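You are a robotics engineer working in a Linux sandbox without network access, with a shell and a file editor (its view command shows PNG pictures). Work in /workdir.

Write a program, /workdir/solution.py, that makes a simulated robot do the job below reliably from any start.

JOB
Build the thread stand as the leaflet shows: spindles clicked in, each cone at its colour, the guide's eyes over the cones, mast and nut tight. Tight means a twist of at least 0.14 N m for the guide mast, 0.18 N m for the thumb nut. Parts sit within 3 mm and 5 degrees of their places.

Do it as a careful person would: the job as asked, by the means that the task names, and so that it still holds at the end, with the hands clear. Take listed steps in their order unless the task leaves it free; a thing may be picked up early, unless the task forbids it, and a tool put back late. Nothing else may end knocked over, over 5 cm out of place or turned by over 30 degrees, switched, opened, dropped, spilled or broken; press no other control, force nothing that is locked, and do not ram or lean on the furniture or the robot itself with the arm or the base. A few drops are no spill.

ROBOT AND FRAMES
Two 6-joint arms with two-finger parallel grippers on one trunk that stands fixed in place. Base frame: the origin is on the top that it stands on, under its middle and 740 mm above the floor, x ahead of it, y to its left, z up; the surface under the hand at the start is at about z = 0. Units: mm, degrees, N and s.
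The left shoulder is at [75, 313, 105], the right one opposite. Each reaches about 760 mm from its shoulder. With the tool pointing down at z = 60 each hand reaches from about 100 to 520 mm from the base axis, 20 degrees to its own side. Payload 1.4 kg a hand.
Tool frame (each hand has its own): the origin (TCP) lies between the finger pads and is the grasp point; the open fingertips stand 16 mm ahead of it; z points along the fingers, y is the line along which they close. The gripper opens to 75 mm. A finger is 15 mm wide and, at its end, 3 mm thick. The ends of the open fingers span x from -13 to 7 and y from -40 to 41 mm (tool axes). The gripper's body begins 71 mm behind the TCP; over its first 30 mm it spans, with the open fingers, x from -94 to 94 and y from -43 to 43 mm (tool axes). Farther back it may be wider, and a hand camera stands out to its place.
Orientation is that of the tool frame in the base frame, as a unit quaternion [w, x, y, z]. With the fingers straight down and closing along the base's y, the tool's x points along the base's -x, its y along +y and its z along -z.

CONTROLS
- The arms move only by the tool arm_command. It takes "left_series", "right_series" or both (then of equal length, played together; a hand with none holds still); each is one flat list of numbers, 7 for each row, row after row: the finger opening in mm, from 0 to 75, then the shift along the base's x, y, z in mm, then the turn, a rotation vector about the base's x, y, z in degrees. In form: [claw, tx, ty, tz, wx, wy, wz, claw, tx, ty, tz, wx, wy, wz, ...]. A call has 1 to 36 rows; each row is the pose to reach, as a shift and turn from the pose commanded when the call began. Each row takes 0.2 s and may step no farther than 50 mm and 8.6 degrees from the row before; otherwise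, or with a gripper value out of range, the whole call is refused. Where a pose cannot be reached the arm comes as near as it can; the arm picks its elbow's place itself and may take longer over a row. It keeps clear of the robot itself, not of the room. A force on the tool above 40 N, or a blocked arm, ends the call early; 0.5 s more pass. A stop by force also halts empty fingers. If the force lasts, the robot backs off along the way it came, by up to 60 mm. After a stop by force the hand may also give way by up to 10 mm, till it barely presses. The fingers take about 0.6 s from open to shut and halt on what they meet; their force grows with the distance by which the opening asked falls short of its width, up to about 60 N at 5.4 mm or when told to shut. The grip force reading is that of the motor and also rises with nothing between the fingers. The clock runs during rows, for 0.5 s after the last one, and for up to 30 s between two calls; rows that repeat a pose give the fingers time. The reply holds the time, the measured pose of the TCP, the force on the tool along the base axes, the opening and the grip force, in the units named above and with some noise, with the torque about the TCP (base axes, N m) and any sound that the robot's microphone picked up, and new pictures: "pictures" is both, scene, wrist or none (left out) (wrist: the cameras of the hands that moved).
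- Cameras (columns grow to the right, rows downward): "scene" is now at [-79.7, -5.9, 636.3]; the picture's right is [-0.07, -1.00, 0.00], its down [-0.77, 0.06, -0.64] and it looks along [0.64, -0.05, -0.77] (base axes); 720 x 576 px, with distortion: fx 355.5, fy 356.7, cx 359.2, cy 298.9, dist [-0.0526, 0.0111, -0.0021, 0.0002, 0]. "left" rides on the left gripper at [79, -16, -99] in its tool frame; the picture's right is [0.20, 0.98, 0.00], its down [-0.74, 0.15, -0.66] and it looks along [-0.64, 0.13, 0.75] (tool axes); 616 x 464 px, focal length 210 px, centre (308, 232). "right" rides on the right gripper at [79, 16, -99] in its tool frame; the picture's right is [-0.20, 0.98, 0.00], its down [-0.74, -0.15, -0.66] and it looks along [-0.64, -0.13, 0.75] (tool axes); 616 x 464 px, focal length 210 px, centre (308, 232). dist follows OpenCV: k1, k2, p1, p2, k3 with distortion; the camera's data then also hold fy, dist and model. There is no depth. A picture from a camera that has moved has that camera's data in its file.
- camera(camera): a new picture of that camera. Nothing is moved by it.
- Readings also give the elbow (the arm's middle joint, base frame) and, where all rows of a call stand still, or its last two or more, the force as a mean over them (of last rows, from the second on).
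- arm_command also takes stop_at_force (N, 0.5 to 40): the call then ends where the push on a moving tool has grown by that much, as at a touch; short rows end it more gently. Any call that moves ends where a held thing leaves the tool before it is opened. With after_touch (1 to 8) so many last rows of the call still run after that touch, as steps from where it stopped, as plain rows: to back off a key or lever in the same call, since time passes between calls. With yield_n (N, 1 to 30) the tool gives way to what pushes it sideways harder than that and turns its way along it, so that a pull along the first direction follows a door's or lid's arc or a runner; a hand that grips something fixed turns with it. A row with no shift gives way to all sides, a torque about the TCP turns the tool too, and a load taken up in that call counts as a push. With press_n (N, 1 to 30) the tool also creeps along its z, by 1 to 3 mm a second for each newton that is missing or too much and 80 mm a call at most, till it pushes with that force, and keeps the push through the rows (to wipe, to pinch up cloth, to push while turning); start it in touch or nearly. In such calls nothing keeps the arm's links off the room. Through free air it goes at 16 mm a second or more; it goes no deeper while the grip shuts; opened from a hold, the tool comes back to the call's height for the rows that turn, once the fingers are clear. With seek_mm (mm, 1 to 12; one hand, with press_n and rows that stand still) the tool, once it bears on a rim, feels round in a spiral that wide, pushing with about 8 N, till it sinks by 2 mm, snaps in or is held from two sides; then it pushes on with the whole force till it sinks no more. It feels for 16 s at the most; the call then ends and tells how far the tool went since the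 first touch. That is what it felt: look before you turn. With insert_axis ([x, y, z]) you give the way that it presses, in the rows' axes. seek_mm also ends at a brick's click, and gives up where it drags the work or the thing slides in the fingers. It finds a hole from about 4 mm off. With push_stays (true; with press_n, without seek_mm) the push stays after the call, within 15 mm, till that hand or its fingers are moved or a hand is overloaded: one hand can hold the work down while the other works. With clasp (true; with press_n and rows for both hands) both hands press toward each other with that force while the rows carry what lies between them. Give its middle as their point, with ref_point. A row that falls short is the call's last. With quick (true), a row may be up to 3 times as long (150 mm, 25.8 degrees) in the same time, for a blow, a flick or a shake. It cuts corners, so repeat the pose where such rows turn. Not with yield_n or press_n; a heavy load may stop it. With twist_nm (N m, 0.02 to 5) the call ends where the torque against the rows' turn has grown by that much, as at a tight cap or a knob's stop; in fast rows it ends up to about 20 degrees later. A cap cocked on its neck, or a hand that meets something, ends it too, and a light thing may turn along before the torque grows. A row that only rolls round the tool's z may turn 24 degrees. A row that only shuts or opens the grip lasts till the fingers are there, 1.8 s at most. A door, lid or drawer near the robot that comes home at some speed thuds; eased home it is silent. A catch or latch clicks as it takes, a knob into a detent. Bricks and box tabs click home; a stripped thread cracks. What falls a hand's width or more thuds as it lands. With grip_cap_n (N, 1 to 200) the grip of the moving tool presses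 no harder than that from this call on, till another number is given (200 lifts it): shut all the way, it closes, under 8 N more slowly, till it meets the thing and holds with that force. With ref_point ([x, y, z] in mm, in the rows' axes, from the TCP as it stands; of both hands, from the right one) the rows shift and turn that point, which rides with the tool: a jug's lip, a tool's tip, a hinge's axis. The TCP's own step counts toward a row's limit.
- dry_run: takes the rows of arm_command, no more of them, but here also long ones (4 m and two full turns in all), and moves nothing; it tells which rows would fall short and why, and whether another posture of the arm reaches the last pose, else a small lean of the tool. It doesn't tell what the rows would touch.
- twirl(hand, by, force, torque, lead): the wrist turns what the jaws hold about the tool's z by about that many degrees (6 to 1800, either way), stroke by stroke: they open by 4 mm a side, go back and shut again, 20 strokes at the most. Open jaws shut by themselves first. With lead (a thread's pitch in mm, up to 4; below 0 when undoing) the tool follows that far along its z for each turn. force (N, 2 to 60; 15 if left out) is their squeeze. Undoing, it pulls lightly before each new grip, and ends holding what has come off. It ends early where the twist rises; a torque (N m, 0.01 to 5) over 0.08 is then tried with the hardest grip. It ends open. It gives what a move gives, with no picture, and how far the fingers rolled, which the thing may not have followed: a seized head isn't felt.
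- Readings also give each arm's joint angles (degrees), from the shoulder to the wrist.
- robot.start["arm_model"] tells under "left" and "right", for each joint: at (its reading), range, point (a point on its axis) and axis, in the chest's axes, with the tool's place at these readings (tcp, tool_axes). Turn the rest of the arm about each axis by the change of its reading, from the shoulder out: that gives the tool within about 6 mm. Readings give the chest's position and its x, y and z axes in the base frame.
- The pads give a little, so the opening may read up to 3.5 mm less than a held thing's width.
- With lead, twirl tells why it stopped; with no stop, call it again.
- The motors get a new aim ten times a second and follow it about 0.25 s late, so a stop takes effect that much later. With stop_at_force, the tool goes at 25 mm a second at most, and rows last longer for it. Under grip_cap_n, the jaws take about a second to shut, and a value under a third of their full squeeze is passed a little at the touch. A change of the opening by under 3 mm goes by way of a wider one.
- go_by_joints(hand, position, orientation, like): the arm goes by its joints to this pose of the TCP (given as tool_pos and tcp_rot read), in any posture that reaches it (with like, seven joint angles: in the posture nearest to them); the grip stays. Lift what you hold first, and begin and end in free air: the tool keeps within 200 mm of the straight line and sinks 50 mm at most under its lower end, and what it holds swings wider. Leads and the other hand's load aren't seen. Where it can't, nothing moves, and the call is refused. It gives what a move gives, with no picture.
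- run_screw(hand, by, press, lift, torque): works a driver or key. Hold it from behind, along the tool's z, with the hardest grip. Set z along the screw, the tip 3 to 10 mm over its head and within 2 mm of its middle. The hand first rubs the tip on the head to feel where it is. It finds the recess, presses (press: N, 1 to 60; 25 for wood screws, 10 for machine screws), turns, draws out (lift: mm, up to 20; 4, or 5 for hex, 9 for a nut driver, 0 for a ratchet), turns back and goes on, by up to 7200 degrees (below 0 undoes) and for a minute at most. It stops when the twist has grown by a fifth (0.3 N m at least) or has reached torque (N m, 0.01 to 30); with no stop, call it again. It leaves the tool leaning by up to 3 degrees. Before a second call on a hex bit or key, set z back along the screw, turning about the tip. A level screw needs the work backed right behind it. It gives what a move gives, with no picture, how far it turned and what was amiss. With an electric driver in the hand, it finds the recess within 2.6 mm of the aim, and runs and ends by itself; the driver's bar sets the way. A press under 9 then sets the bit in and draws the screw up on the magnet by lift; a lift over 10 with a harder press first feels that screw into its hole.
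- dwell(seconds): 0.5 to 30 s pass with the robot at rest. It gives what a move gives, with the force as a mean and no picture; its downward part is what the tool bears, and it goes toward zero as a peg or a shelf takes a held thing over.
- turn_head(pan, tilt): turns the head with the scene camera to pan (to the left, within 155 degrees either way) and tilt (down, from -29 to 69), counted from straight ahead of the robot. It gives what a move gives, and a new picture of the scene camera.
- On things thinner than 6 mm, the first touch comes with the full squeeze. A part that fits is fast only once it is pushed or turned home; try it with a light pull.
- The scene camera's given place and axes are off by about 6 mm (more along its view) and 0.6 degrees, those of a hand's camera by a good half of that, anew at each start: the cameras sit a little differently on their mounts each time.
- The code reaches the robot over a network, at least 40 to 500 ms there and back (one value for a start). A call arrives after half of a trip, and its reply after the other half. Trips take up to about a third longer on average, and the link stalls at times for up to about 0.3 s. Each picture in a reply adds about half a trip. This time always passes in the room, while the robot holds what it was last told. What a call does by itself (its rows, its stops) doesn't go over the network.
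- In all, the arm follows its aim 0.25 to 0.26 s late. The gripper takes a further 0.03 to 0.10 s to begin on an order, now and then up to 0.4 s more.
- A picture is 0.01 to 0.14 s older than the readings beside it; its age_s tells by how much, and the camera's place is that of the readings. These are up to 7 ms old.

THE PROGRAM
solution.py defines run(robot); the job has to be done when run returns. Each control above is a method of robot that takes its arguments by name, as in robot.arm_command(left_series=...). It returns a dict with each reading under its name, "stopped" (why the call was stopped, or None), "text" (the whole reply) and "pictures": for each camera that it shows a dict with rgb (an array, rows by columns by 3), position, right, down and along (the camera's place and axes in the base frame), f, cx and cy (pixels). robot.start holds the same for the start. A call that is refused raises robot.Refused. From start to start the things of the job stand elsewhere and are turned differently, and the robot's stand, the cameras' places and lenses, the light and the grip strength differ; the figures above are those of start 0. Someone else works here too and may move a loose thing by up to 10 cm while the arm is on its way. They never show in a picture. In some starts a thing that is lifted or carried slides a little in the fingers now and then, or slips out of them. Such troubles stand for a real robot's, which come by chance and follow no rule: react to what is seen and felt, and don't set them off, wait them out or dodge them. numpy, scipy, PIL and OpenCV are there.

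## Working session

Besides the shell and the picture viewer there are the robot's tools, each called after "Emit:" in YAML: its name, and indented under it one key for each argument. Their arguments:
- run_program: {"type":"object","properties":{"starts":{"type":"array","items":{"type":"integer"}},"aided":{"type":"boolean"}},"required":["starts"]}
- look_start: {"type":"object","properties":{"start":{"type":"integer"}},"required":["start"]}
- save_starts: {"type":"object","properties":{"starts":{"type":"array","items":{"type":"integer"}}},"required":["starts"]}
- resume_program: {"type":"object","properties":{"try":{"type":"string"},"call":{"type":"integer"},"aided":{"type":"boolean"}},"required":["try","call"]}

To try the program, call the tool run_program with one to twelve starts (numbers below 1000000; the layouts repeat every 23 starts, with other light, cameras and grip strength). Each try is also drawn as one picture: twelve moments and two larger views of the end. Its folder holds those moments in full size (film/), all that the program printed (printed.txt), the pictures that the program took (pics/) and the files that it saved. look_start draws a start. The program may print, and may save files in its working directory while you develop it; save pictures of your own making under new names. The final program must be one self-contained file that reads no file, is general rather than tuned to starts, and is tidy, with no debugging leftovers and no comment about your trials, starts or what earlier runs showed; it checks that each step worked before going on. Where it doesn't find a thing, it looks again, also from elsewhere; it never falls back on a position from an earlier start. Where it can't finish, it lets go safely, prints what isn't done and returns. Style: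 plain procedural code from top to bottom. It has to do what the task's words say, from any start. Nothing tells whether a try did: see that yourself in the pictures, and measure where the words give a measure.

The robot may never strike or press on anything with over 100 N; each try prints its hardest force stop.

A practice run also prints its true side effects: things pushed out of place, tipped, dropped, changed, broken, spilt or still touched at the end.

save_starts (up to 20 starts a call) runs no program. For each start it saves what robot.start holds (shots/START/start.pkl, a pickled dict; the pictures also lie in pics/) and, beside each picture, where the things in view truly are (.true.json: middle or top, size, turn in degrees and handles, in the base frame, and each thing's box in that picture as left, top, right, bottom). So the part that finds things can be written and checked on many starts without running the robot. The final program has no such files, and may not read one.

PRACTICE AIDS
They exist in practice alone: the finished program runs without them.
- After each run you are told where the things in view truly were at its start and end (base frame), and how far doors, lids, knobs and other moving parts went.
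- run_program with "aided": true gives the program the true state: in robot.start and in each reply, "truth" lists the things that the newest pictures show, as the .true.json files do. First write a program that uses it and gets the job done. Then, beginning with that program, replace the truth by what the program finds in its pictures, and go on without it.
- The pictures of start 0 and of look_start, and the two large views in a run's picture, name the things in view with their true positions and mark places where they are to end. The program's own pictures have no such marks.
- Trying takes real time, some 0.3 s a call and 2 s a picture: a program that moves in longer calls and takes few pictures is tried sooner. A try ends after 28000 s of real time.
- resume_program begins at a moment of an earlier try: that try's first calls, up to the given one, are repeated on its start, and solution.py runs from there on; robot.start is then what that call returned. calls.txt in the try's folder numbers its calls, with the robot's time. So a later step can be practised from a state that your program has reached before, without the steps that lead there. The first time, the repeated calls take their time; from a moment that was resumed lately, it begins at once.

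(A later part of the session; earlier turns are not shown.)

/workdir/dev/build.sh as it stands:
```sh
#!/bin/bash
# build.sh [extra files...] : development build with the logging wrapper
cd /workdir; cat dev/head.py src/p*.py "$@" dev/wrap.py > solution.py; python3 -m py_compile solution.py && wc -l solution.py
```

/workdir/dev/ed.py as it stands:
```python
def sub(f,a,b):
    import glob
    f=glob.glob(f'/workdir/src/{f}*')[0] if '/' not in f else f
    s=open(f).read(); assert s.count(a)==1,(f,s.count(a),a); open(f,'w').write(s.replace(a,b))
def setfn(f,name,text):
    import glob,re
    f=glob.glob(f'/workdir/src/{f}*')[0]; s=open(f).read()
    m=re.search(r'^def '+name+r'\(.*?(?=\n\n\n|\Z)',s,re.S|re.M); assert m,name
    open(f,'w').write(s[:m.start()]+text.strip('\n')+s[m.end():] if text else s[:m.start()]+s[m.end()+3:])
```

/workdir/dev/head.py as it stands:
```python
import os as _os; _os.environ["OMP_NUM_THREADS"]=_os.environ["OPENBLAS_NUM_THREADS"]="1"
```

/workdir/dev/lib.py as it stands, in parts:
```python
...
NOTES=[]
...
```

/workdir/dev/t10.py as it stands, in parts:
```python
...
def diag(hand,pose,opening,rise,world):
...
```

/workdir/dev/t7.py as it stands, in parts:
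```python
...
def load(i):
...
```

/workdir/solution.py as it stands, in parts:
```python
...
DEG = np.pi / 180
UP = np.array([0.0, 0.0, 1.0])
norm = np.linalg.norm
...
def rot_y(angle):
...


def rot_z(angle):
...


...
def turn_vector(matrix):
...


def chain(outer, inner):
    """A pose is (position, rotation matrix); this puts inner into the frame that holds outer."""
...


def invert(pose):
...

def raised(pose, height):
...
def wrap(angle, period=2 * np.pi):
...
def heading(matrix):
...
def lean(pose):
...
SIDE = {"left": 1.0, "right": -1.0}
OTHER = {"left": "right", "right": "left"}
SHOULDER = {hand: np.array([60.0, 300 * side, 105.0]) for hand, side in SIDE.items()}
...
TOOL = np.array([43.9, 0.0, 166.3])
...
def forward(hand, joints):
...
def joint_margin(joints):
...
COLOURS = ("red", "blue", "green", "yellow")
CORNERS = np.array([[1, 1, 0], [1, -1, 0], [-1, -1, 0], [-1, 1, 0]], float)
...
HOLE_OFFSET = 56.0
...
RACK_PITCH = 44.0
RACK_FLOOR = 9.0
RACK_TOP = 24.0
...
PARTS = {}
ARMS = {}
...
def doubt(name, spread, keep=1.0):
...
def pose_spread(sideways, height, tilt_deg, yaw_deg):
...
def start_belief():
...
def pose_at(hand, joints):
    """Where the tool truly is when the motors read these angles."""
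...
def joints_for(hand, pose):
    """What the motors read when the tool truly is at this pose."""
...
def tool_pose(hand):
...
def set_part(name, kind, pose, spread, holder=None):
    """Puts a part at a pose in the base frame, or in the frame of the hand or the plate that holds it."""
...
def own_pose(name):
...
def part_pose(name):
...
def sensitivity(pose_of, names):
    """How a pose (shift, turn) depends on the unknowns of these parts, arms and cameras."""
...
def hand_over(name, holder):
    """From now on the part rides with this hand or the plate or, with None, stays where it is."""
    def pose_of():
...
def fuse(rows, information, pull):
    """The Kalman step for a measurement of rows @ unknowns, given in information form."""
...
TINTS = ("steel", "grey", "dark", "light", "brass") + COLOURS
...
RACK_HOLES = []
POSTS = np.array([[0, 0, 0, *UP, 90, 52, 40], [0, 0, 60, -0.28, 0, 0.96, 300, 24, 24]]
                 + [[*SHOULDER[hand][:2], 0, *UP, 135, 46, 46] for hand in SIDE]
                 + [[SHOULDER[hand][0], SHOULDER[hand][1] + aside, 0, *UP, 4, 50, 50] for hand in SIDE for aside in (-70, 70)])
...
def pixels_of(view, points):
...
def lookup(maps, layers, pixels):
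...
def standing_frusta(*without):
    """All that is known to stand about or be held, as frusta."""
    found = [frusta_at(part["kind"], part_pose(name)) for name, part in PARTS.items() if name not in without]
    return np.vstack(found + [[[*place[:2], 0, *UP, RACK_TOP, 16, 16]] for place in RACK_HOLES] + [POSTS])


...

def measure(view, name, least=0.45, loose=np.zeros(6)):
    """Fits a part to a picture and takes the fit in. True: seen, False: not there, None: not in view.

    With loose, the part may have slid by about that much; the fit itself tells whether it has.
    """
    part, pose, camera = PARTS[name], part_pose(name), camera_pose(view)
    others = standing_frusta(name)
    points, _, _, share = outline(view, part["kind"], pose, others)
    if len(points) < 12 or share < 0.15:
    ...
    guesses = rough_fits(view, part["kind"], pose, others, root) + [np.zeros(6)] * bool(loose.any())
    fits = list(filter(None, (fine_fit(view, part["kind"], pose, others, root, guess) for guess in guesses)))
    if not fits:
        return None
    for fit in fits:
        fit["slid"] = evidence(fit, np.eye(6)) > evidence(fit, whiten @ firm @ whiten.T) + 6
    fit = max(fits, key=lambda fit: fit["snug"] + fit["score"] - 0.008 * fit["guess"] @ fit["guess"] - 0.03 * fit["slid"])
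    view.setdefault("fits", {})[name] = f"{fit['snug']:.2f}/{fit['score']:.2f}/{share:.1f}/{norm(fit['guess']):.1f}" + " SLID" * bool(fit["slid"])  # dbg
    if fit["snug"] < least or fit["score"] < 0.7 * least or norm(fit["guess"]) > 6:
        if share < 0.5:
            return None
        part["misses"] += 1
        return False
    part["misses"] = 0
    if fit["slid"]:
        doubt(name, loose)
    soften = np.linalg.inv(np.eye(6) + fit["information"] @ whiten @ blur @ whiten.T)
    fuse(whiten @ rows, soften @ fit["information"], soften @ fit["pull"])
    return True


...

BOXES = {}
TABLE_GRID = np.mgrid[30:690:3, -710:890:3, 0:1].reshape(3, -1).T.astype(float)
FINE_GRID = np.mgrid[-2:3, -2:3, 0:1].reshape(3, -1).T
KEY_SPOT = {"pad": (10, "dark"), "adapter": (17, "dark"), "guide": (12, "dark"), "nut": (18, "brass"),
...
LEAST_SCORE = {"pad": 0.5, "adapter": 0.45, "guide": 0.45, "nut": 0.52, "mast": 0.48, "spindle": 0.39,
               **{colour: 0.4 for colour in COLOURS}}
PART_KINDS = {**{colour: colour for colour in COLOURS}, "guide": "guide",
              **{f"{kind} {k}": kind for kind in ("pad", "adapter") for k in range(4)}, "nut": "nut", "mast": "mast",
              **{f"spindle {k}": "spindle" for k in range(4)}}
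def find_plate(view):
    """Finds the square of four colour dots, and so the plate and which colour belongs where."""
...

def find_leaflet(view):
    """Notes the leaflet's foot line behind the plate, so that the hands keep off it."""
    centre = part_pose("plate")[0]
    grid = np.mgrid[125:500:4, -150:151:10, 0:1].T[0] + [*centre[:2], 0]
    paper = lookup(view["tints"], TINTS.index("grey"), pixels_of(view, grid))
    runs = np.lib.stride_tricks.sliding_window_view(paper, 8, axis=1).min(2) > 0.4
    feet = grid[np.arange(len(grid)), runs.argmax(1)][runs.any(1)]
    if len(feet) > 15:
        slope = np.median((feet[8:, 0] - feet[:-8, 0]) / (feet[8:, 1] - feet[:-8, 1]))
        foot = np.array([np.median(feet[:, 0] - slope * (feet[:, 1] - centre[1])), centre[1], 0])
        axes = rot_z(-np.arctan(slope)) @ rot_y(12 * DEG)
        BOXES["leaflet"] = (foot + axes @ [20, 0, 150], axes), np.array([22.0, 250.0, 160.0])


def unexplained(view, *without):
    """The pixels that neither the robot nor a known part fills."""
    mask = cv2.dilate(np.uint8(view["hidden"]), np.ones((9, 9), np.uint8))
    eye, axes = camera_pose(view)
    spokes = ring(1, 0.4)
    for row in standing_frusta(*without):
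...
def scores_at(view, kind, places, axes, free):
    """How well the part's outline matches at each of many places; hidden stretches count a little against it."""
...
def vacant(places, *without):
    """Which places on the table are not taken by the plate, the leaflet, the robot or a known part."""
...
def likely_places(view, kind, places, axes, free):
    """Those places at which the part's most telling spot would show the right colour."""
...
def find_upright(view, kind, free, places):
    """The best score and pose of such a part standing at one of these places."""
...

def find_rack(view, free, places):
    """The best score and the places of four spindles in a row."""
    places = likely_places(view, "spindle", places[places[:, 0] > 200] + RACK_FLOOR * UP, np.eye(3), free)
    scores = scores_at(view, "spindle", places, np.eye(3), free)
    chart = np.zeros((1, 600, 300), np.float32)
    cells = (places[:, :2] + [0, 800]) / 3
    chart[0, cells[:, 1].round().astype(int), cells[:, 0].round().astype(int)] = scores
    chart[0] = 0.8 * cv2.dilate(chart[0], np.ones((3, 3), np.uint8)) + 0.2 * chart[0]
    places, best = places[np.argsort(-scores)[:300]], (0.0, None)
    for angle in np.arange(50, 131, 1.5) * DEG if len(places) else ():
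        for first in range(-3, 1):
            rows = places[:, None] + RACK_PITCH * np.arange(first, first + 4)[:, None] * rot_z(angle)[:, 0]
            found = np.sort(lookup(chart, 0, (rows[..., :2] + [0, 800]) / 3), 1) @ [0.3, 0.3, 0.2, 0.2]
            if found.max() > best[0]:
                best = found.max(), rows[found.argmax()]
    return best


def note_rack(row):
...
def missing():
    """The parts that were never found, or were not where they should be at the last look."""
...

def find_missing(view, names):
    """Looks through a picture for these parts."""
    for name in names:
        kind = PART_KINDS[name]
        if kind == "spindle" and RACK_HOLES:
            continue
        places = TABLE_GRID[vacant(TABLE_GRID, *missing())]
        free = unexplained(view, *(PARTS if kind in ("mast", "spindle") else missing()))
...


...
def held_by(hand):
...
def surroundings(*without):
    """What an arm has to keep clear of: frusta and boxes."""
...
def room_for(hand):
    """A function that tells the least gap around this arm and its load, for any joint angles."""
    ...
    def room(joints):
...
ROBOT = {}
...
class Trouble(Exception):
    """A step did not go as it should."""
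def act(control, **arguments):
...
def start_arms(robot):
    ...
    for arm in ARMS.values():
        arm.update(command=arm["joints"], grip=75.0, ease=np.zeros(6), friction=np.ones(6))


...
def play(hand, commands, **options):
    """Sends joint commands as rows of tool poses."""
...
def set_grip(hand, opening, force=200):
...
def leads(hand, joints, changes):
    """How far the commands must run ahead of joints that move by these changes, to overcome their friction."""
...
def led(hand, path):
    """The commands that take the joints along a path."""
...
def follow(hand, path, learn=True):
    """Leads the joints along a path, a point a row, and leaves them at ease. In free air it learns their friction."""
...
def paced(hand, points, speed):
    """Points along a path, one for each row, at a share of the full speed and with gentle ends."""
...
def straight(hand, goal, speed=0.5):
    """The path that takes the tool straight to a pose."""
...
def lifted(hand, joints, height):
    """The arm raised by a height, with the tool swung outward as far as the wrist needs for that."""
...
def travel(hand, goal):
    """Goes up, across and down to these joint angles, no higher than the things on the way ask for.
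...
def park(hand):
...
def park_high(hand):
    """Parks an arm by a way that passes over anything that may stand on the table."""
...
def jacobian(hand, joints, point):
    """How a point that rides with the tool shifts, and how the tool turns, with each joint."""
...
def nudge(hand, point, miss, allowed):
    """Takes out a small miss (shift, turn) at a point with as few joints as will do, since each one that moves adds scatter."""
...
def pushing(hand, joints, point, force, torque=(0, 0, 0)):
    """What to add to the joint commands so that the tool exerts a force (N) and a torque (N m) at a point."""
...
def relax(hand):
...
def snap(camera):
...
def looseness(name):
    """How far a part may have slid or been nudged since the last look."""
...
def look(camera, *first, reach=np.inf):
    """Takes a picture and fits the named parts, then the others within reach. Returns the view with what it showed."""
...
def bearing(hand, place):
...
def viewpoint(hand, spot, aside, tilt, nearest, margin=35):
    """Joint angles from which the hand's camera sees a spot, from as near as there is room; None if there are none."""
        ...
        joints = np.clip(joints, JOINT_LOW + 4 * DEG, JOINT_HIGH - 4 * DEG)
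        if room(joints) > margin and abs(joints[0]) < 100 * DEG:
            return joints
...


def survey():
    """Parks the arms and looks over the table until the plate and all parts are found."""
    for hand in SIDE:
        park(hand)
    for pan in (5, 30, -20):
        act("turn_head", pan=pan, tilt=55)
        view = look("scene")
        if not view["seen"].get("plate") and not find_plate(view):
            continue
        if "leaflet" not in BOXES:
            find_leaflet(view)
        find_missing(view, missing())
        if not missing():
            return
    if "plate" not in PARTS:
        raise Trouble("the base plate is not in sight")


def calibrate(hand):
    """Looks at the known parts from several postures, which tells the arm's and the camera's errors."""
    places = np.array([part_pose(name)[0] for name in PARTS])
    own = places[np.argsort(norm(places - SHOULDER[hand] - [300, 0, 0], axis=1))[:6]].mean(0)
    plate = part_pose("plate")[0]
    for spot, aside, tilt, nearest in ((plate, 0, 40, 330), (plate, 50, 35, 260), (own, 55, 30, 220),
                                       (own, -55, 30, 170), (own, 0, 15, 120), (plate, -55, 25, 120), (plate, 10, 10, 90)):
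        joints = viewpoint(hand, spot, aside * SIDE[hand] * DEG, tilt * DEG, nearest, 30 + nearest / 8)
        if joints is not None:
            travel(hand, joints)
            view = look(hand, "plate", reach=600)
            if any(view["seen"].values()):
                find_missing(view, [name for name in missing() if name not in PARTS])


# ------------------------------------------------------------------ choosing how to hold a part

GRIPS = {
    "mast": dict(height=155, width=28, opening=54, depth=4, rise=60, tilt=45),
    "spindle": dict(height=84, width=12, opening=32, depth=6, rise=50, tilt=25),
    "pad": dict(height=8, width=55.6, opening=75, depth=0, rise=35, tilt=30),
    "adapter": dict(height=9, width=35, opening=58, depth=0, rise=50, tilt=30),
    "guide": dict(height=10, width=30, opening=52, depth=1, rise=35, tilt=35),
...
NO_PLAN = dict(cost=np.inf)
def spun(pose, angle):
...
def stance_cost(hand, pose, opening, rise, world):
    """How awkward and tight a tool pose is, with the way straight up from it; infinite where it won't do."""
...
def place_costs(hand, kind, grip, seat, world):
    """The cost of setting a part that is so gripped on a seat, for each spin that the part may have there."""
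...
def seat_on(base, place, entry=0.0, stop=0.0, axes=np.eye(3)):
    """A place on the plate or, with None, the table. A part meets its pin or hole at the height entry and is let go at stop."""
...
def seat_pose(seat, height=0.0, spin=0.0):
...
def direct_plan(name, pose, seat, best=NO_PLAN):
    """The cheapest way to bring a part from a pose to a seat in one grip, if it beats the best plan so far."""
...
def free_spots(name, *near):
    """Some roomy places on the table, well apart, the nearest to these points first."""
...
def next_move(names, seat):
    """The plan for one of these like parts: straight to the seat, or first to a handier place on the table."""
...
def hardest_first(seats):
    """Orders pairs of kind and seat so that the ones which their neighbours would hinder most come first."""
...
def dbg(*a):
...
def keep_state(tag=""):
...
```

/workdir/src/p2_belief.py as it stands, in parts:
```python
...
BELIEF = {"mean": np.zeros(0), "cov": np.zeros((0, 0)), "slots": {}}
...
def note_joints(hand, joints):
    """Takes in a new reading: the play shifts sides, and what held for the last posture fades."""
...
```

```bash
cd /workdir/dev; cat > e2.py <<'E'
from ed import *
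setfn('p4','find_leaflet','''
def find_leaflet(view):
    """Notes the leaflet's foot line behind the plate, so that the hands keep off it."""
    centre = part_pose("plate")[0]
    grid = np.mgrid[125:500:4, -330:331:10, 0:1].T[0] + [*centre[:2], 0]
    paper = lookup(view["tints"], TINTS.index("grey"), pixels_of(view, grid))
    runs = np.lib.stride_tricks.sliding_window_view(paper, 8, axis=1).min(2) > 0.4
    feet = grid[np.arange(len(grid)), runs.argmax(1)][runs.any(1)] - [0, centre[1], 0]
    inner = feet[abs(feet[:, 1]) < 150]
    if len(inner) > 15:
        slope = np.median((inner[8:, 0] - inner[:-8, 0]) / (inner[8:, 1] - inner[:-8, 1]))
        ahead = np.median(inner[:, 0] - slope * inner[:, 1])
        along, middles = feet[abs(feet[:, 0] - ahead - slope * feet[:, 1]) < 12, 1], np.arange(-120, 121, 5)
        counts = (abs(along - middles[:, None]) <= LEAFLET_HALF).sum(1)
        middles = middles[counts >= counts.max() - 1]
        axes = rot_z(-np.arctan(slope)) @ rot_y(12 * DEG)
        BOXES["leaflet"] = (([ahead, centre[1], 0] + axes @ [20, middles.mean(), 150], axes),
                            np.array([22, LEAFLET_HALF + np.ptp(middles) / 2, 160]))
''')
sub('p4','BOXES = {}\n','BOXES = {}\nLEAFLET_HALF = 210\n')
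setfn('p4','find_rack','''
def find_rack(view, free, places, present):
    """The best score and the four places of a row of spindles, of which those with these numbers are still there."""
    places = likely_places(view, "spindle", places[places[:, 0] > 150] + RACK_FLOOR * UP, np.eye(3), free)
    scores = scores_at(view, "spindle", places, np.eye(3), free)
    chart = np.zeros((1, 600, 300), np.float32)
    cells = (places[:, :2] + [0, 800]) / 3
    chart[0, cells[:, 1].round().astype(int), cells[:, 0].round().astype(int)] = scores
    chart[0] = 0.8 * cv2.dilate(chart[0], np.ones((3, 3), np.uint8)) + 0.2 * chart[0]
    places, best = places[np.argsort(-scores)[:300]], (0.0, None)
    for angle in np.arange(50, 131, 1.5) * DEG if len(places) else ():
        for anchor in present:
            rows = places[:, None] + RACK_PITCH * (np.arange(4) - anchor)[:, None] * rot_z(angle)[:, 0]
            found = np.sort(lookup(chart, 0, (rows[:, present, :2] + [0, 800]) / 3), 1)
            found = np.average(found, 1, [3, 3, 2, 2][:len(present)])
            if found.max() > best[0]:
                best = found.max(), rows[found.argmax()]
    return best
''')
setfn('p4','find_missing','''
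def in_rack(name):
    return PART_KINDS.get(name) == "spindle" and not PARTS.get(name, {}).get("handled")


def find_missing(view, names):
    """Looks through a picture for these parts: all over the table, or around where they were last known to be."""
    for name in names:
        if name not in missing():
            continue
        kind, places = PART_KINDS[name], TABLE_GRID
        if name in PARTS:
            places = places[norm((places - part_pose(name)[0])[:, :2], axis=1) < 90 + 40 * PARTS[name]["misses"]]
        free = unexplained(view, *(PARTS if kind in ("mast", "spindle") else missing()))
        if in_rack(name):
            present = [k for k in range(4) if in_rack(f"spindle {k}")]
            if name != f"spindle {present[0]}" or any(f"spindle {k}" not in missing() for k in present):
                continue
            score, row = find_rack(view, free, places[vacant(places, *missing(), "rack")], present)
            dbg("rack", score, row[0] if row is not None else None)
            if score > LEAST_SCORE[kind]:
                note_rack(row)
                for k in present:
                    set_part(f"spindle {k}", kind, (row[k], np.eye(3)), pose_spread(8, 0.2, 1.5, 0.1))
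                    measure(view, f"spindle {k}", 0.35)
        else:
            score, pose = find_upright(view, kind, free, places[vacant(places, *missing())])
            dbg("find", name, view["camera"], score, pose[0] if pose else None)
            if score > LEAST_SCORE[kind]:
                set_part(name, kind, pose, pose_spread(12, 0.1, 0.1, 3 if kind == "guide" else 0.1))
                measure(view, name, 0.4)
''')
sub('p3','''    return np.vstack(found + [[[*place[:2], 0, *UP, RACK_TOP, 16, 16]] for place in RACK_HOLES] + [POSTS])''','''    rack = [[[*place[:2], 0, *UP, RACK_TOP, 16, 16]] for place in RACK_HOLES if "rack" not in without]
    return np.vstack(found + rack + [POSTS])''')
sub('p3','''def measure(view, name, least=0.45, loose=np.zeros(6)):''','''def measure(view, name, least=0.45, loose=np.zeros(6), learn=True):''')
sub('p3','''    part["misses"] = 0
    if fit["slid"]:
        doubt(name, loose)
    soften = np.linalg.inv(np.eye(6) + fit["information"] @ whiten @ blur @ whiten.T)
    fuse(whiten @ rows, soften @ fit["information"], soften @ fit["pull"])
''','''    part["misses"] = 0
    if fit["slid"]:
        doubt(name, loose)
    if learn:
        soften = np.linalg.inv(np.eye(6) + fit["information"] @ whiten @ blur @ whiten.T)
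        fuse(whiten @ rows, soften @ fit["information"], soften @ fit["pull"])
''')
sub('p3','''    if fit["snug"] < least or fit["score"] < 0.7 * least or norm(fit["guess"]) > 6:''','''    if fit["snug"] < least or (fit["score"] < 0.7 * least and fit["snug"] < 0.8) or norm(fit["guess"]) > 6:''')
sub('p5','''friction=np.ones(6))''','''friction=np.ones(6), failed=[])''')
setfn('p6','survey','''
def survey():
    """Parks the arms and looks over the table until the plate and all parts are found."""
    for hand in SIDE:
        park(hand)
    for pan in (5, 30, -20, 5):
        act("turn_head", pan=pan, tilt=55)
        view = look("scene")
        if view["seen"].get("plate") or find_plate(view):
            if "leaflet" not in BOXES:
                find_leaflet(view)
            find_missing(view, missing())
            if not missing() and pan == 5:
                return
    if "plate" not in PARTS:
        raise Trouble("the base plate is not in sight")


def glance():
    """Sees whether the loose parts are still where they were."""
    view = snap("scene")
    gone = [name for name, part in PARTS.items() if name != "plate" and not part["holder"] and not in_rack(name)
            and measure(view, name, 0.35, learn=False) is False]
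    dbg("  glance", gone)
    find_missing(view, gone)


def seek(name):
    """Looks for a missing part with the hands' cameras: where it was last known, and then all over the table."""
    spots = [part_pose(name)[0] * [1, 1, 0]] * 2 if name in PARTS else []
    spots += [np.array([x, y, 0.0]) for x, y in ((520, 300), (300, 560), (110, 480), (200, 300), (120, 120), (520, 50),
                                                 (120, -120), (520, -250), (200, -300), (300, -520), (110, -480))]
    for count, spot in enumerate(spots):
        hand = "left" if spot[1] > 0 else "right"
        park(OTHER[hand])
        joints = viewpoint(hand, spot, 45 * DEG * (count == 1), 15 * DEG, 150)
        if joints is not None:
            travel(hand, joints)
            find_missing(look(hand, reach=450), missing())
        if name not in missing():
            return
''')
sub('p6','''        if room(joints) > margin and abs(joints[0]) < 100 * DEG:''','''        palm = forward(hand, joints)[0] - forward(hand, joints)[1] @ TOOL - SHOULDER[hand]
        if room(joints) > margin and abs(joints[0]) < 100 * DEG and palm @ rot_z(joints[0])[:, 0] > 70:''')
E
python3 e2.py; cd ..; cat > src/p8_handling.py <<'E'
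# ------------------------------------------------------------------ picking up

def miss_of(pose, goal):
    """The shift and turn from a pose to a goal."""
    return np.r_[goal[0] - pose[0], turn_vector(goal[1] @ pose[1].T)]


def settle(hand, pose_of, goal, spread, tries=5):
    """Nudges the arm until a pose that rides with the tool is within a spread of its goal. Returns the distance left."""
    allowed = np.diag(1 / spread)
    for _ in range(tries):
        miss = miss_of(pose_of(), goal)
        dbg("   miss", miss[:3], miss[3:] / DEG)
        if norm(allowed @ miss) < 1:
            break
        nudge(hand, pose_of()[0], miss, allowed)
    return norm(pose_of()[0] - goal[0])


def shift(hand, goal, speed=0.5, learn=True):
    follow(hand, straight(hand, goal, speed), learn)


def note_grasp(hand, name):
    """The part now rides with the hand, and the shut fingers have centred it between them."""
    hand_over(name, hand)
    doubt(name, np.r_[0.7, 2.5, 0.7, np.array([2, 1.2, 2]) * DEG])
    PARTS[name]["handled"] = True

    def pinched():
        return chain(own_pose(name), (GRIPS[PARTS[name]["kind"]]["height"] * UP, np.eye(3)))
    rates, (place, axes) = sensitivity(pinched, [name]), pinched()
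    rows = np.array([rates[1], np.cross(axes[:, 2], [0, 1, 0]) @ rates[3:]])
    information = np.diag(1 / np.array([0.3, 0.4 * DEG]) ** 2)
    fuse(rows, information, -information @ [place[1], axes[1, 2]])


def grasp(hand, name, grip):
    """Goes to a part, makes sure that it is there, and shuts the fingers on it."""
    kind, arm = PARTS[name]["kind"], ARMS[hand]

    def aim():
        return chain(part_pose(name), grip)
    arm["failed"].append(aim())
    park(OTHER[hand])
    arm["grip"] = GRIPS[kind]["opening"]
    travel(hand, joints_for(hand, raised(aim(), GRIPS[kind]["rise"])))
    view = look(hand, name, reach=280)
    if view["seen"][name] is False:
        raise Trouble(f"the {kind} is not where it was")
    find_missing(view, [other for other, seen in view["seen"].items() if seen is False])
    if room_for(hand)(joints_for(hand, raised(aim(), 15))) < -4:
        raise Trouble(f"something is in the way to the {kind}")
    shift(hand, raised(aim(), 3), 0.3)
    if look(hand, name, reach=0)["seen"][name] is False:
        raise Trouble(f"the {kind} is not between the fingers")
    if settle(hand, lambda: tool_pose(hand), aim(), pose_spread(1.2, 1.2, 1.5, 4)) > 5:
        raise Trouble(f"the fingers don't get to the {kind}")
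    set_grip(hand, 0)
    dbg("gap", arm["gap"], miss_of(tool_pose(hand), aim())[:3])
    if abs(arm["gap"] + 1.5 - GRIPS[kind]["width"]) > 5:
        raise Trouble(f"the fingers missed the {kind}")
    arm["failed"].pop()
    note_grasp(hand, name)


def check_hold(hand, *also):
    """Makes sure that the part is still in the fingers, and sees how it lies there."""
    name = held_by(hand)
    before = own_pose(name)  # dbg
    if ARMS[hand]["gap"] < 3:
        raise Trouble(f"the {PARTS[name]['kind']} slipped out of the fingers")
    view = look(hand, name, *also, reach=0)
    if not view["seen"][name] and measure(view, name, 0.55, 3.5 * looseness(name)) is False:
        raise Trouble(f"the {PARTS[name]['kind']} has shifted in the fingers")
    dbg("  held", ARMS[hand]["gap"], miss_of(before, own_pose(name)) / np.r_[1, 1, 1, DEG, DEG, DEG])


def pick(hand, name, grip):
    grasp(hand, name, grip)
    shift(hand, raised(tool_pose(hand), GRIPS[PARTS[name]["kind"]]["rise"]), 0.3)
    check_hold(hand)


# ------------------------------------------------------------------ setting down

def carrying(hand, goal):
    """The tool's pose that brings the held part to a pose."""
    return chain(goal, invert(own_pose(held_by(hand))))


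def height_over(name, seat):
    return (part_pose(name)[0] - seat_pose(seat)[0])[2]


def off_axis(name, seat):
    return norm((part_pose(name)[0] - seat_pose(seat)[0])[:2])


def bring_over(hand, name, seat):
    """Carries the held part over its seat. Returns the spin that it is to have there."""
    kind = PARTS[name]["kind"]
    costs = place_costs(hand, kind, invert(own_pose(name)), seat, surroundings(name))
    spin = min(costs, key=costs.get)
    if costs[spin] == np.inf:
        raise Trouble(f"the {kind} is held so that it can't be set in place")
    travel(hand, joints_for(hand, carrying(hand, seat_pose(seat, seat["entry"] + 15, spin))))
    return spin


def insert(hand, name, seat):
    """Brings the held part to its seat and lowers it into the hole or onto the pin."""
    kind, entry, spin = PARTS[name]["kind"], seat["entry"], bring_over(hand, name, seat)
    spread = (pose_spread(0.6, 2.5, 1.5, 1.5) if kind == "guide" else
              pose_spread(0.6, 2.5, 1, 10) if kind in ("mast", "spindle", "nut") else pose_spread(1.1, 3, 2, 10))
    below = ["plate"] + [other for other, part in PARTS.items() if part["holder"] == "plate" and off_axis(other, seat) < 10]
    check_hold(hand, *below)
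    for attempt in range(10):
        shift(hand, carrying(hand, seat_pose(seat, entry + 4, spin)), 0.2)
        check_hold(hand, *below)
        place, axes = seat_pose(seat, entry, spin)
        goal = place + 0.6 * np.sqrt(max(attempt - 1, 0)) * rot_z(2.4 * attempt)[:, 0], axes
        settle(hand, lambda: part_pose(name), raised(goal, 3), spread * (1 + (kind in COLOURS)))
        for push in (8, 14):
            shift(hand, carrying(hand, raised(goal, -push)), 0.08, learn=False)
            dbg("  lowered", miss_of(seat_pose(seat, entry), part_pose(name))[:3], ARMS[hand]["force"])
            if height_over(name, seat) < entry - 3.2:
                check_hold(hand, *below)
                dbg("  lowered", miss_of(seat_pose(seat, entry), part_pose(name))[:3], lean(part_pose(name)) / DEG)
                if height_over(name, seat) < entry - 2.5 and off_axis(name, seat) < 5:
                    return
    raise Trouble(f"the {kind} does not go on")


def lower(hand, name, seat, height, speed):
    """Takes the held part down its pin to a height over its seat. Returns the pose that it is to have there."""
    spin = heading(seat_pose(seat)[1].T @ part_pose(name)[1])
    goal = seat_pose(seat, height, spin - wrap(spin, np.pi / 2) * (name == "guide" and seat["base"] == "plate"))
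    shift(hand, carrying(hand, goal), speed, learn=False)
    return goal


def withdraw(hand, height):
    joints = ARMS[hand]["joints"]
    follow(hand, paced(hand, [lifted(hand, joints, part) for part in np.linspace(0, height, 6)], 0.4))


def let_go(hand, name, holder):
    """Opens the fingers and draws them up, clear of the part."""
    grip = GRIPS[PARTS[name]["kind"]]
    if PARTS[name]["holder"] == hand:
        hand_over(name, holder)
    set_grip(hand, min(grip["width"] + 18, 75))
    withdraw(hand, grip["rise"])


def set_down(hand, name, seat):
    """Sets the held part on the table."""
    bring_over(hand, name, seat)
    check_hold(hand)
    settle(hand, lambda: part_pose(name), lower(hand, name, seat, 5, 0.2), pose_spread(5, 2, 1.5, 10))
    lower(hand, name, seat, -3, 0.08)
    hand_over(name, None)
    place, spin = part_pose(name)[0], heading(seat["pose"][1].T @ part_pose(name)[1])
    set_part(name, PARTS[name]["kind"], (np.r_[place[:2], seat["pose"][0][2]], seat_pose(seat, 0, spin)[1]),
             pose_spread(4, 0.1, 0.1, 3))
    let_go(hand, name, None)
    if look(hand, name, reach=220)["seen"][name] is False:
        raise Trouble(f"the {PARTS[name]['kind']} did not stay as it was set down")


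# ------------------------------------------------------------------ fastening

def inspect(hand, name, seat):
    """Sees how a part sits that was let go on its pin or in its hole."""
    kind = PARTS[name]["kind"]
    spread = pose_spread(0.2, 2, 0.4, 0) if kind in ("mast", "spindle", "nut") else pose_spread(1, 3, 1, 3)
    set_part(name, kind, spun(seat["pose"], heading(own_pose(name)[1])), spread, "plate")
    view = look(hand, "plate", name, reach=220)
    seen = view["seen"][name]
    if not seen:
        seen = measure(view, name, 0.6, pose_spread(1, 30, 4, 3))
    dbg("PLACED", name, view["seen"][name], seen, own_pose(name)[0] - seat["pose"][0], lean(own_pose(name)) / DEG, wrap(heading(own_pose(name)[1]), np.pi / 2) / DEG)
    if seen is False:
        hand_over(name, None)
        raise Trouble(f"the {kind} is not in its place")
    if not sits_well(name, seat):
        raise Trouble(f"the {kind} does not sit well")


def sits_well(name, seat):
    askew = name == "guide" and abs(wrap(heading(own_pose(name)[1]), np.pi / 2)) > 2 * DEG
    return norm(own_pose(name)[0] - seat["pose"][0]) < 2.5 and lean(own_pose(name)) < 3.5 * DEG and not askew


def press(hand, point, force):
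    """Presses straight down at a point for a moment."""
    joints = ARMS[hand]["joints"]
    way = np.linalg.solve(jacobian(hand, joints, point), np.r_[-UP, 0, 0, 0])
    rest, push = joints + leads(hand, joints, way), pushing(hand, joints, point, -force * UP)
    play(hand, [rest + share * push for share in (0.2, 0.4, 0.6, 0.8, 1, 1)])
    dbg("  press", force, ARMS[hand]["force"], miss_of(pose_at(hand, joints), tool_pose(hand))[:3])
    relax(hand)


def click_in(hand, name, seat):
    """Presses a spindle, harder and harder, until it is heard to click."""
    lower(hand, name, seat, 0, 0.08)
    for force in (6, 9, 13, 18):
        press(hand, part_pose(name)[0], force)
        if "snap" in ROBOT["heard"] or "click" in ROBOT["heard"]:
            let_go(hand, name, "plate")
            return
        check_hold(hand, "plate")
    raise Trouble("the spindle does not click in")


def slide_on(hand, name, seat):
    """Takes a part down its pin, well centred, as far as there is room for the hand."""
    if not seat["stop"]:
        goal = lower(hand, name, seat, 6, 0.2)
        check_hold(hand, "plate")
        settle(hand, lambda: part_pose(name), goal, pose_spread(0.9, 3, 1.5, 1 if name == "guide" else 10), 3)
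    lower(hand, name, seat, seat["stop"] - 2, 0.15)
    dbg("  down", miss_of(seat_pose(seat, seat["stop"]), part_pose(name))[:3], ARMS[hand]["force"])
    let_go(hand, name, "plate")


def holds_twist(hand, point):
    """Whether the gripped part stands firm against a steady clockwise twist well above the one asked for."""
    joints = ARMS[hand]["joints"]
    way = np.linalg.solve(jacobian(hand, joints, point), np.r_[0, 0, 0, -UP])
    for torque in (0.35, 0.5, 0.65):
        rest, twist = joints + leads(hand, joints, way), pushing(hand, joints, point, 0 * UP, -torque * UP)
        play(hand, [rest + 0.7 * twist] + [rest + twist] * 3)
        dbg("  twist", torque, ARMS[hand]["torque"], ARMS[hand]["force"], miss_of(pose_at(hand, joints), tool_pose(hand))[5] / DEG)
        firm = ARMS[hand]["torque"][2] > 0.38
        if firm:
            break
    relax(hand)
    return firm


def screw_on(hand, name, seat):
    """Turns a part down its thread, stroke by stroke, until it is tight."""
    kind = PARTS[name]["kind"]
    lower(hand, name, seat, max(height_over(name, seat) - 6, 0), 0.08)
    grip, middle = invert(own_pose(name)), bearing(hand, seat_pose(seat)[0])
    grip = chain((np.zeros(3), rot_z(np.arctan2(grip[1][0, 1], grip[1][1, 1]))), grip)
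    set_part(name, kind, raised(seat["pose"], height_over(name, seat)), pose_spread(0.2, 1.5, 0.2, 0), "plate")

    def joints_at(angle):
        return joints_for(hand, chain((part_pose(name)[0], rot_z(angle)), grip))

    def arc(end, speed):
        across = tool_pose(hand)[1][:, 1]
        now = middle + wrap(np.arctan2(-across[0], across[1]) - middle)
        return paced(hand, [joints_at(angle) for angle in np.linspace(now, end, 30)], speed)

    def end_of_arc(step):
        angle, world = middle, surroundings(name)
        while abs(angle - middle) < 80 * DEG and joint_margin(joints_at(angle + step)) > 5 * DEG and stance_cost(
                hand, pose_at(hand, joints_at(angle + step)), GRIPS[kind]["opening"], 0, world) < 9:
            angle += step
        return angle
    first, last = end_of_arc(2 * DEG), end_of_arc(-2 * DEG)
    dbg("screw", height_over(name, seat), first / DEG, last / DEG)
    set_grip(hand, 0, 20)
    for stroke in range(45):
        place, near_end = part_pose(name)[0], height_over(name, seat) < 1.8
        path = arc(last, 0.6 if near_end else 0.9)
        commands = [command + pushing(hand, joints, place, -2 * UP) for command, joints in zip(led(hand, path), path)]
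        stopped = play(hand, commands + [commands[-1], path[-1] + ARMS[hand]["ease"]], twist_nm=0.25)["stopped"]
        dbg("  stroke", stroke, ARMS[hand]["torque"], miss_of(seat_pose(seat), chain(tool_pose(hand), invert(grip)))[:3], ARMS[hand]["gap"])
        tight = stopped and holds_twist(hand, place)
        set_grip(hand, GRIPS[kind]["width"] + 18)
        doubt(name, pose_spread(0, 0.7, 0, 0))
        if stopped or stroke % 2 == 0:
            look(hand, *(["mast", "guide"] if kind == "nut" else []), name, "plate", reach=0)
            dbg("  height", height_over(name, seat), wrap(heading(own_pose("guide")[1]), np.pi / 2) / DEG)
        if tight and height_over(name, seat) < 2:
            withdraw(hand, GRIPS[kind]["rise"])
            return
        follow(hand, arc(first, 1))
        set_grip(hand, 0, 20)
    raise Trouble(f"the {kind} does not get tight")


E
cat > src/p9_job.py <<'E'
# ------------------------------------------------------------------ the job

def occupant(kind, seat):
    """The part of this kind that is already on the seat's pin or in its hole, if any."""
    return next((name for name, part in PARTS.items() if part["kind"] == kind and part["holder"] and off_axis(name, seat) < 5
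                 and height_over(name, seat) < seat["entry"] - 2.5 and lean(part_pose(name)) < 15 * DEG), None)


def fetch(kind, seat):
    """Brings a part of this kind to the mouth of its seat, if need be by way of a handier place. Returns hand and name."""
    for _ in range(4):
        names = [name for name in PART_KINDS if PART_KINDS[name] == kind and not PARTS.get(name, {}).get("holder")]
        if all(name in missing() and not (name in PARTS and in_rack(name)) for name in names):
            survey()
            if names[0] in missing():
                seek(names[0])
        names = [name for name in names if name not in missing() or (name in PARTS and in_rack(name))]
        if not names:
            raise Trouble(f"no {kind} is to be found")
        plan = next_move(names, seat)
        if plan is NO_PLAN:
            raise Trouble(f"there is no way to get hold of the {kind}")
        hand, name = plan["hand"], plan["name"]
        dbg("PLAN", name, hand, plan["cost"], np.arctan2(-plan["grip"][1][2, 0], -plan["grip"][1][2, 2]) / DEG, part_pose(name)[0], plan["seat"]["pose"][0])
        pick(hand, name, plan["grip"])
        if plan["seat"] is seat:
            ROBOT["heard"] = ""
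            insert(hand, name, seat)
            return hand, name
        set_down(hand, name, plan["seat"])
    raise Trouble(f"the {kind} can't be brought to its place")


def recover(kind, seat):
    """Frees the hands after a step has gone wrong, and looks where everything is."""
    for hand, arm in ARMS.items():
        name = held_by(hand)
        if name:
            set_grip(hand, 0)
        if name and arm["gap"] < 3:
            if name == occupant(kind, seat):
                set_part(name, kind, spun(seat["pose"], heading(part_pose(name)[1])), pose_spread(1, 6, 2, 10), "plate")
            else:
                hand_over(name, None)
                PARTS[name]["misses"] = 3
                snap(hand), snap("scene")  # dbg
        elif name and name == occupant(kind, seat):
            let_go(hand, name, "plate")
        elif name:
            set_down(hand, name, seat_on(None, free_spots(name, part_pose(name)[0])[0]))
        if arm["grip"] == 0:
            set_grip(hand, GRIPS[kind]["opening"])
    survey()


def install(kind, seat, fasten):
    """Puts a part of this kind in its place, and tries again after anything that goes wrong."""
    for attempt in range(6):
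        keep_state(f"{kind} {seat['pose'][0]}")
        try:
            if attempt:
                recover(kind, seat)
            else:
                glance()
            name = occupant(kind, seat)
            if name:
                plan = direct_plan(name, part_pose(name), dict(seat, entry=0))
                if plan is NO_PLAN:
                    raise Trouble(f"there is no way to get hold of the {kind}")
                hand = plan["hand"]
                grasp(hand, name, plan["grip"])
            else:
                hand, name = fetch(kind, seat)
            fasten(hand, name, seat)
            inspect(hand, name, seat)
            return
        except Trouble as trouble:
            print(f"Trying again, as {trouble}.")
            dbg("TROUBLE", trouble)
            if "to be found" in str(trouble): raise  # dbg
    raise Trouble(f"the {kind} could not be put in its place")


def steps():
    """The leaflet's steps, each with what it needs: its parts' kinds and seats, and the way to fasten them."""
    holes = HOLE_OFFSET * CORNERS
    return [("mast", [("mast", seat_on("plate", (0, 0, 0), 13))], screw_on),
            ("spindles", [("spindle", seat_on("plate", hole - 12 * UP, 12)) for hole in holes], click_in),
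            ("felt pads", [("pad", seat_on("plate", hole, 94, 32)) for hole in holes], slide_on),
            ("adapters", [("adapter", seat_on("plate", hole + 10 * UP, 84, 22)) for hole in holes], slide_on),
            ("cones", [(colour, seat_on("plate", hole + 10 * UP, 84))
                       for colour, hole in zip(PARTS["plate"]["colours"], holes)], slide_on),
            ("guide", [("guide", seat_on("plate", 165 * UP, 26))], slide_on),
            ("thumb nut", [("nut", seat_on("plate", 181 * UP, 10))], screw_on)]


def run(robot):
    start_belief()
    start_arms(robot)
    for hand in SIDE:
        park_high(hand)
    survey()
    for hand in SIDE:
        park(OTHER[hand])
        calibrate(hand)
    dbg("missing", missing())
    for title, seats, fasten in steps():
        for kind, seat in hardest_first(seats):
            install(kind, seat, fasten)
    for hand in SIDE:
        park(hand)
    snap("scene")  # dbg
E
dev/build.sh; python3 -m pyflakes solution.py 2>/dev/null | head
```

```text
1930 solution.py
```

```bash
cd /workdir/dev; cat > smoke.py <<'E'
"""Kinematic stand-in for the robot: finds Python errors and planning dead ends. smoke.py LAYOUT|RUN:START ..."""
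__name__='x'
exec(open('t7.py').read())
import collections
def keep_state(*a): pass
CL=[0,0]
def play(hand,commands,**o):
    arm=ARMS[hand]; arm['command']=commands[-1]; note_joints(hand,commands[-1]-arm['ease']); CL[0]+=1; CL[1]+=.5+.2*len(commands)
    arm['force']=np.zeros(3); arm['torque']=np.array([0,0,.5]); ROBOT['heard']='snap'
    arm['gap']=arm['grip']
    if arm['grip']==0:
        p=tool_pose(hand)[0]; n=min((n for n in PARTS if n!='plate'),key=lambda n:norm(chain(part_pose(n),(GRIPS[PARTS[n]['kind']]['height']*UP,I))[0]-p)); arm['gap']=GRIPS[PARTS[n]['kind']]['width']-1.5
        if 'twist_nm' in o:
            BELIEF['mean'][BELIEF['slots'][n][2]]-=1; return dict(stopped='torque')
    return dict(stopped=None)
def act(*a,**k): pass
def take_stand(h): pass
def snap(c): return {}
def look(c,*f,reach=0): return dict(seen=collections.defaultdict(lambda:True,plate=True))
def measure(*a,**k): return True
def find_missing(*a): pass
for i in sys.argv[1:]:
    load(i); NOTES.clear(); t0=time.time(); CL[:]=0,0
    for a in ARMS.values(): a.update(command=a['joints'],ease=np.zeros(6),friction=np.ones(6),gap=75)
    PARTS['plate'].setdefault('colours',['red','blue','green','yellow'])
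    for h in SIDE: park(OTHER[h]); calibrate(h)
    try:
      for title,seats,fasten in steps():
        for kind,seat in hardest_first(seats):
            if any(p['kind']==kind and not p['holder'] for p in PARTS.values()): install(kind,seat,fasten)
            else: set_part(next(n for n in PART_KINDS if PART_KINDS[n]==kind and n not in PARTS),kind,seat['pose'],pose_spread(1,1,1,1),'plate')
      for h in SIDE: park(h)
    except Trouble as x: print('FAILED',x)
    print(i,CL,'cpu',round(time.time()-t0),'tight travels',[round(n[3]) for n in NOTES if n[0]=='  travel' and n[3]<0],'screw',[round(n[2]-n[3]) for n in NOTES if n[0]=='screw'],[(n[1],round(n[3])) for n in NOTES if n[0]=='PLAN' and n[3]>7])
E
export OMP_NUM_THREADS=1; (python3 smoke.py 1 2 13 > /tmp/a.txt 2>&1 & python3 smoke.py 3 7 17 > /tmp/b.txt 2>&1; wait); cat /tmp/a.txt /tmp/b.txt
```

```text
1 [250, 626.1999999999998] cpu 22 tight travels [] screw [140, 100] [('adapter 1', 7)]
2 [218, 553.7999999999997] cpu 23 tight travels [] screw [136, 96] [('adapter 1', 9)]
13 [222, 521.5999999999997] cpu 19 tight travels [] screw [112, 84] [('adapter 0', 8), ('yellow', 12)]
3 [240, 611.9999999999994] cpu 22 tight travels [] screw [140, 100] [('pad 3', 11)]
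7 [242, 635.3999999999999] cpu 22 tight travels [] screw [140, 116] [('pad 2', 8)]
17 [238, 595.6] cpu 20 tight travels [] screw [128, 120] []
```

```bash
cd /workdir; ls; ls src dev; wc -l src/*.py solution.py; cat dev/build.sh
```

```text
__pycache__
dev
pics
runs
shots
solution.py
src
start0
v
dev:
OUT0.pkl
V0.pkl
an.py
an2.py
base0.py
build.sh
cal0.py
cal1.py
cal2.py
col.py
e1.py
e2.py
e3.py
e_dry.py
ed.py
fg.py
fr.py
head.py
kp.py
lay.pkl
lib.py
rp.py
show.py
smoke.py
t1.py
t10.py
t11.py
t2.py
t3.py
t4.py
t5.py
t6.py
t7.py
t8.py
t9.py
tm.py
wrap.py
x1.py
x2.py
x3.py

src:
p1_model.py
p2_belief.py
p3_vision.py
p4_search.py
p5_motion.py
p6_looking.py
p7_planning.py
p8_handling.py
p9_job.py
   219 src/p1_model.py
   180 src/p2_belief.py
   366 src/p3_vision.py
   185 src/p4_search.py
   287 src/p5_motion.py
   108 src/p6_looking.py
   128 src/p7_planning.py
   288 src/p8_handling.py
   112 src/p9_job.py
  1930 solution.py
  3803 total
#!/bin/bash
# build.sh [extra files...] : development build with the logging wrapper
cd /workdir; cat dev/head.py src/p*.py "$@" dev/wrap.py > solution.py; python3 -m py_compile solution.py && wc -l solution.py
```

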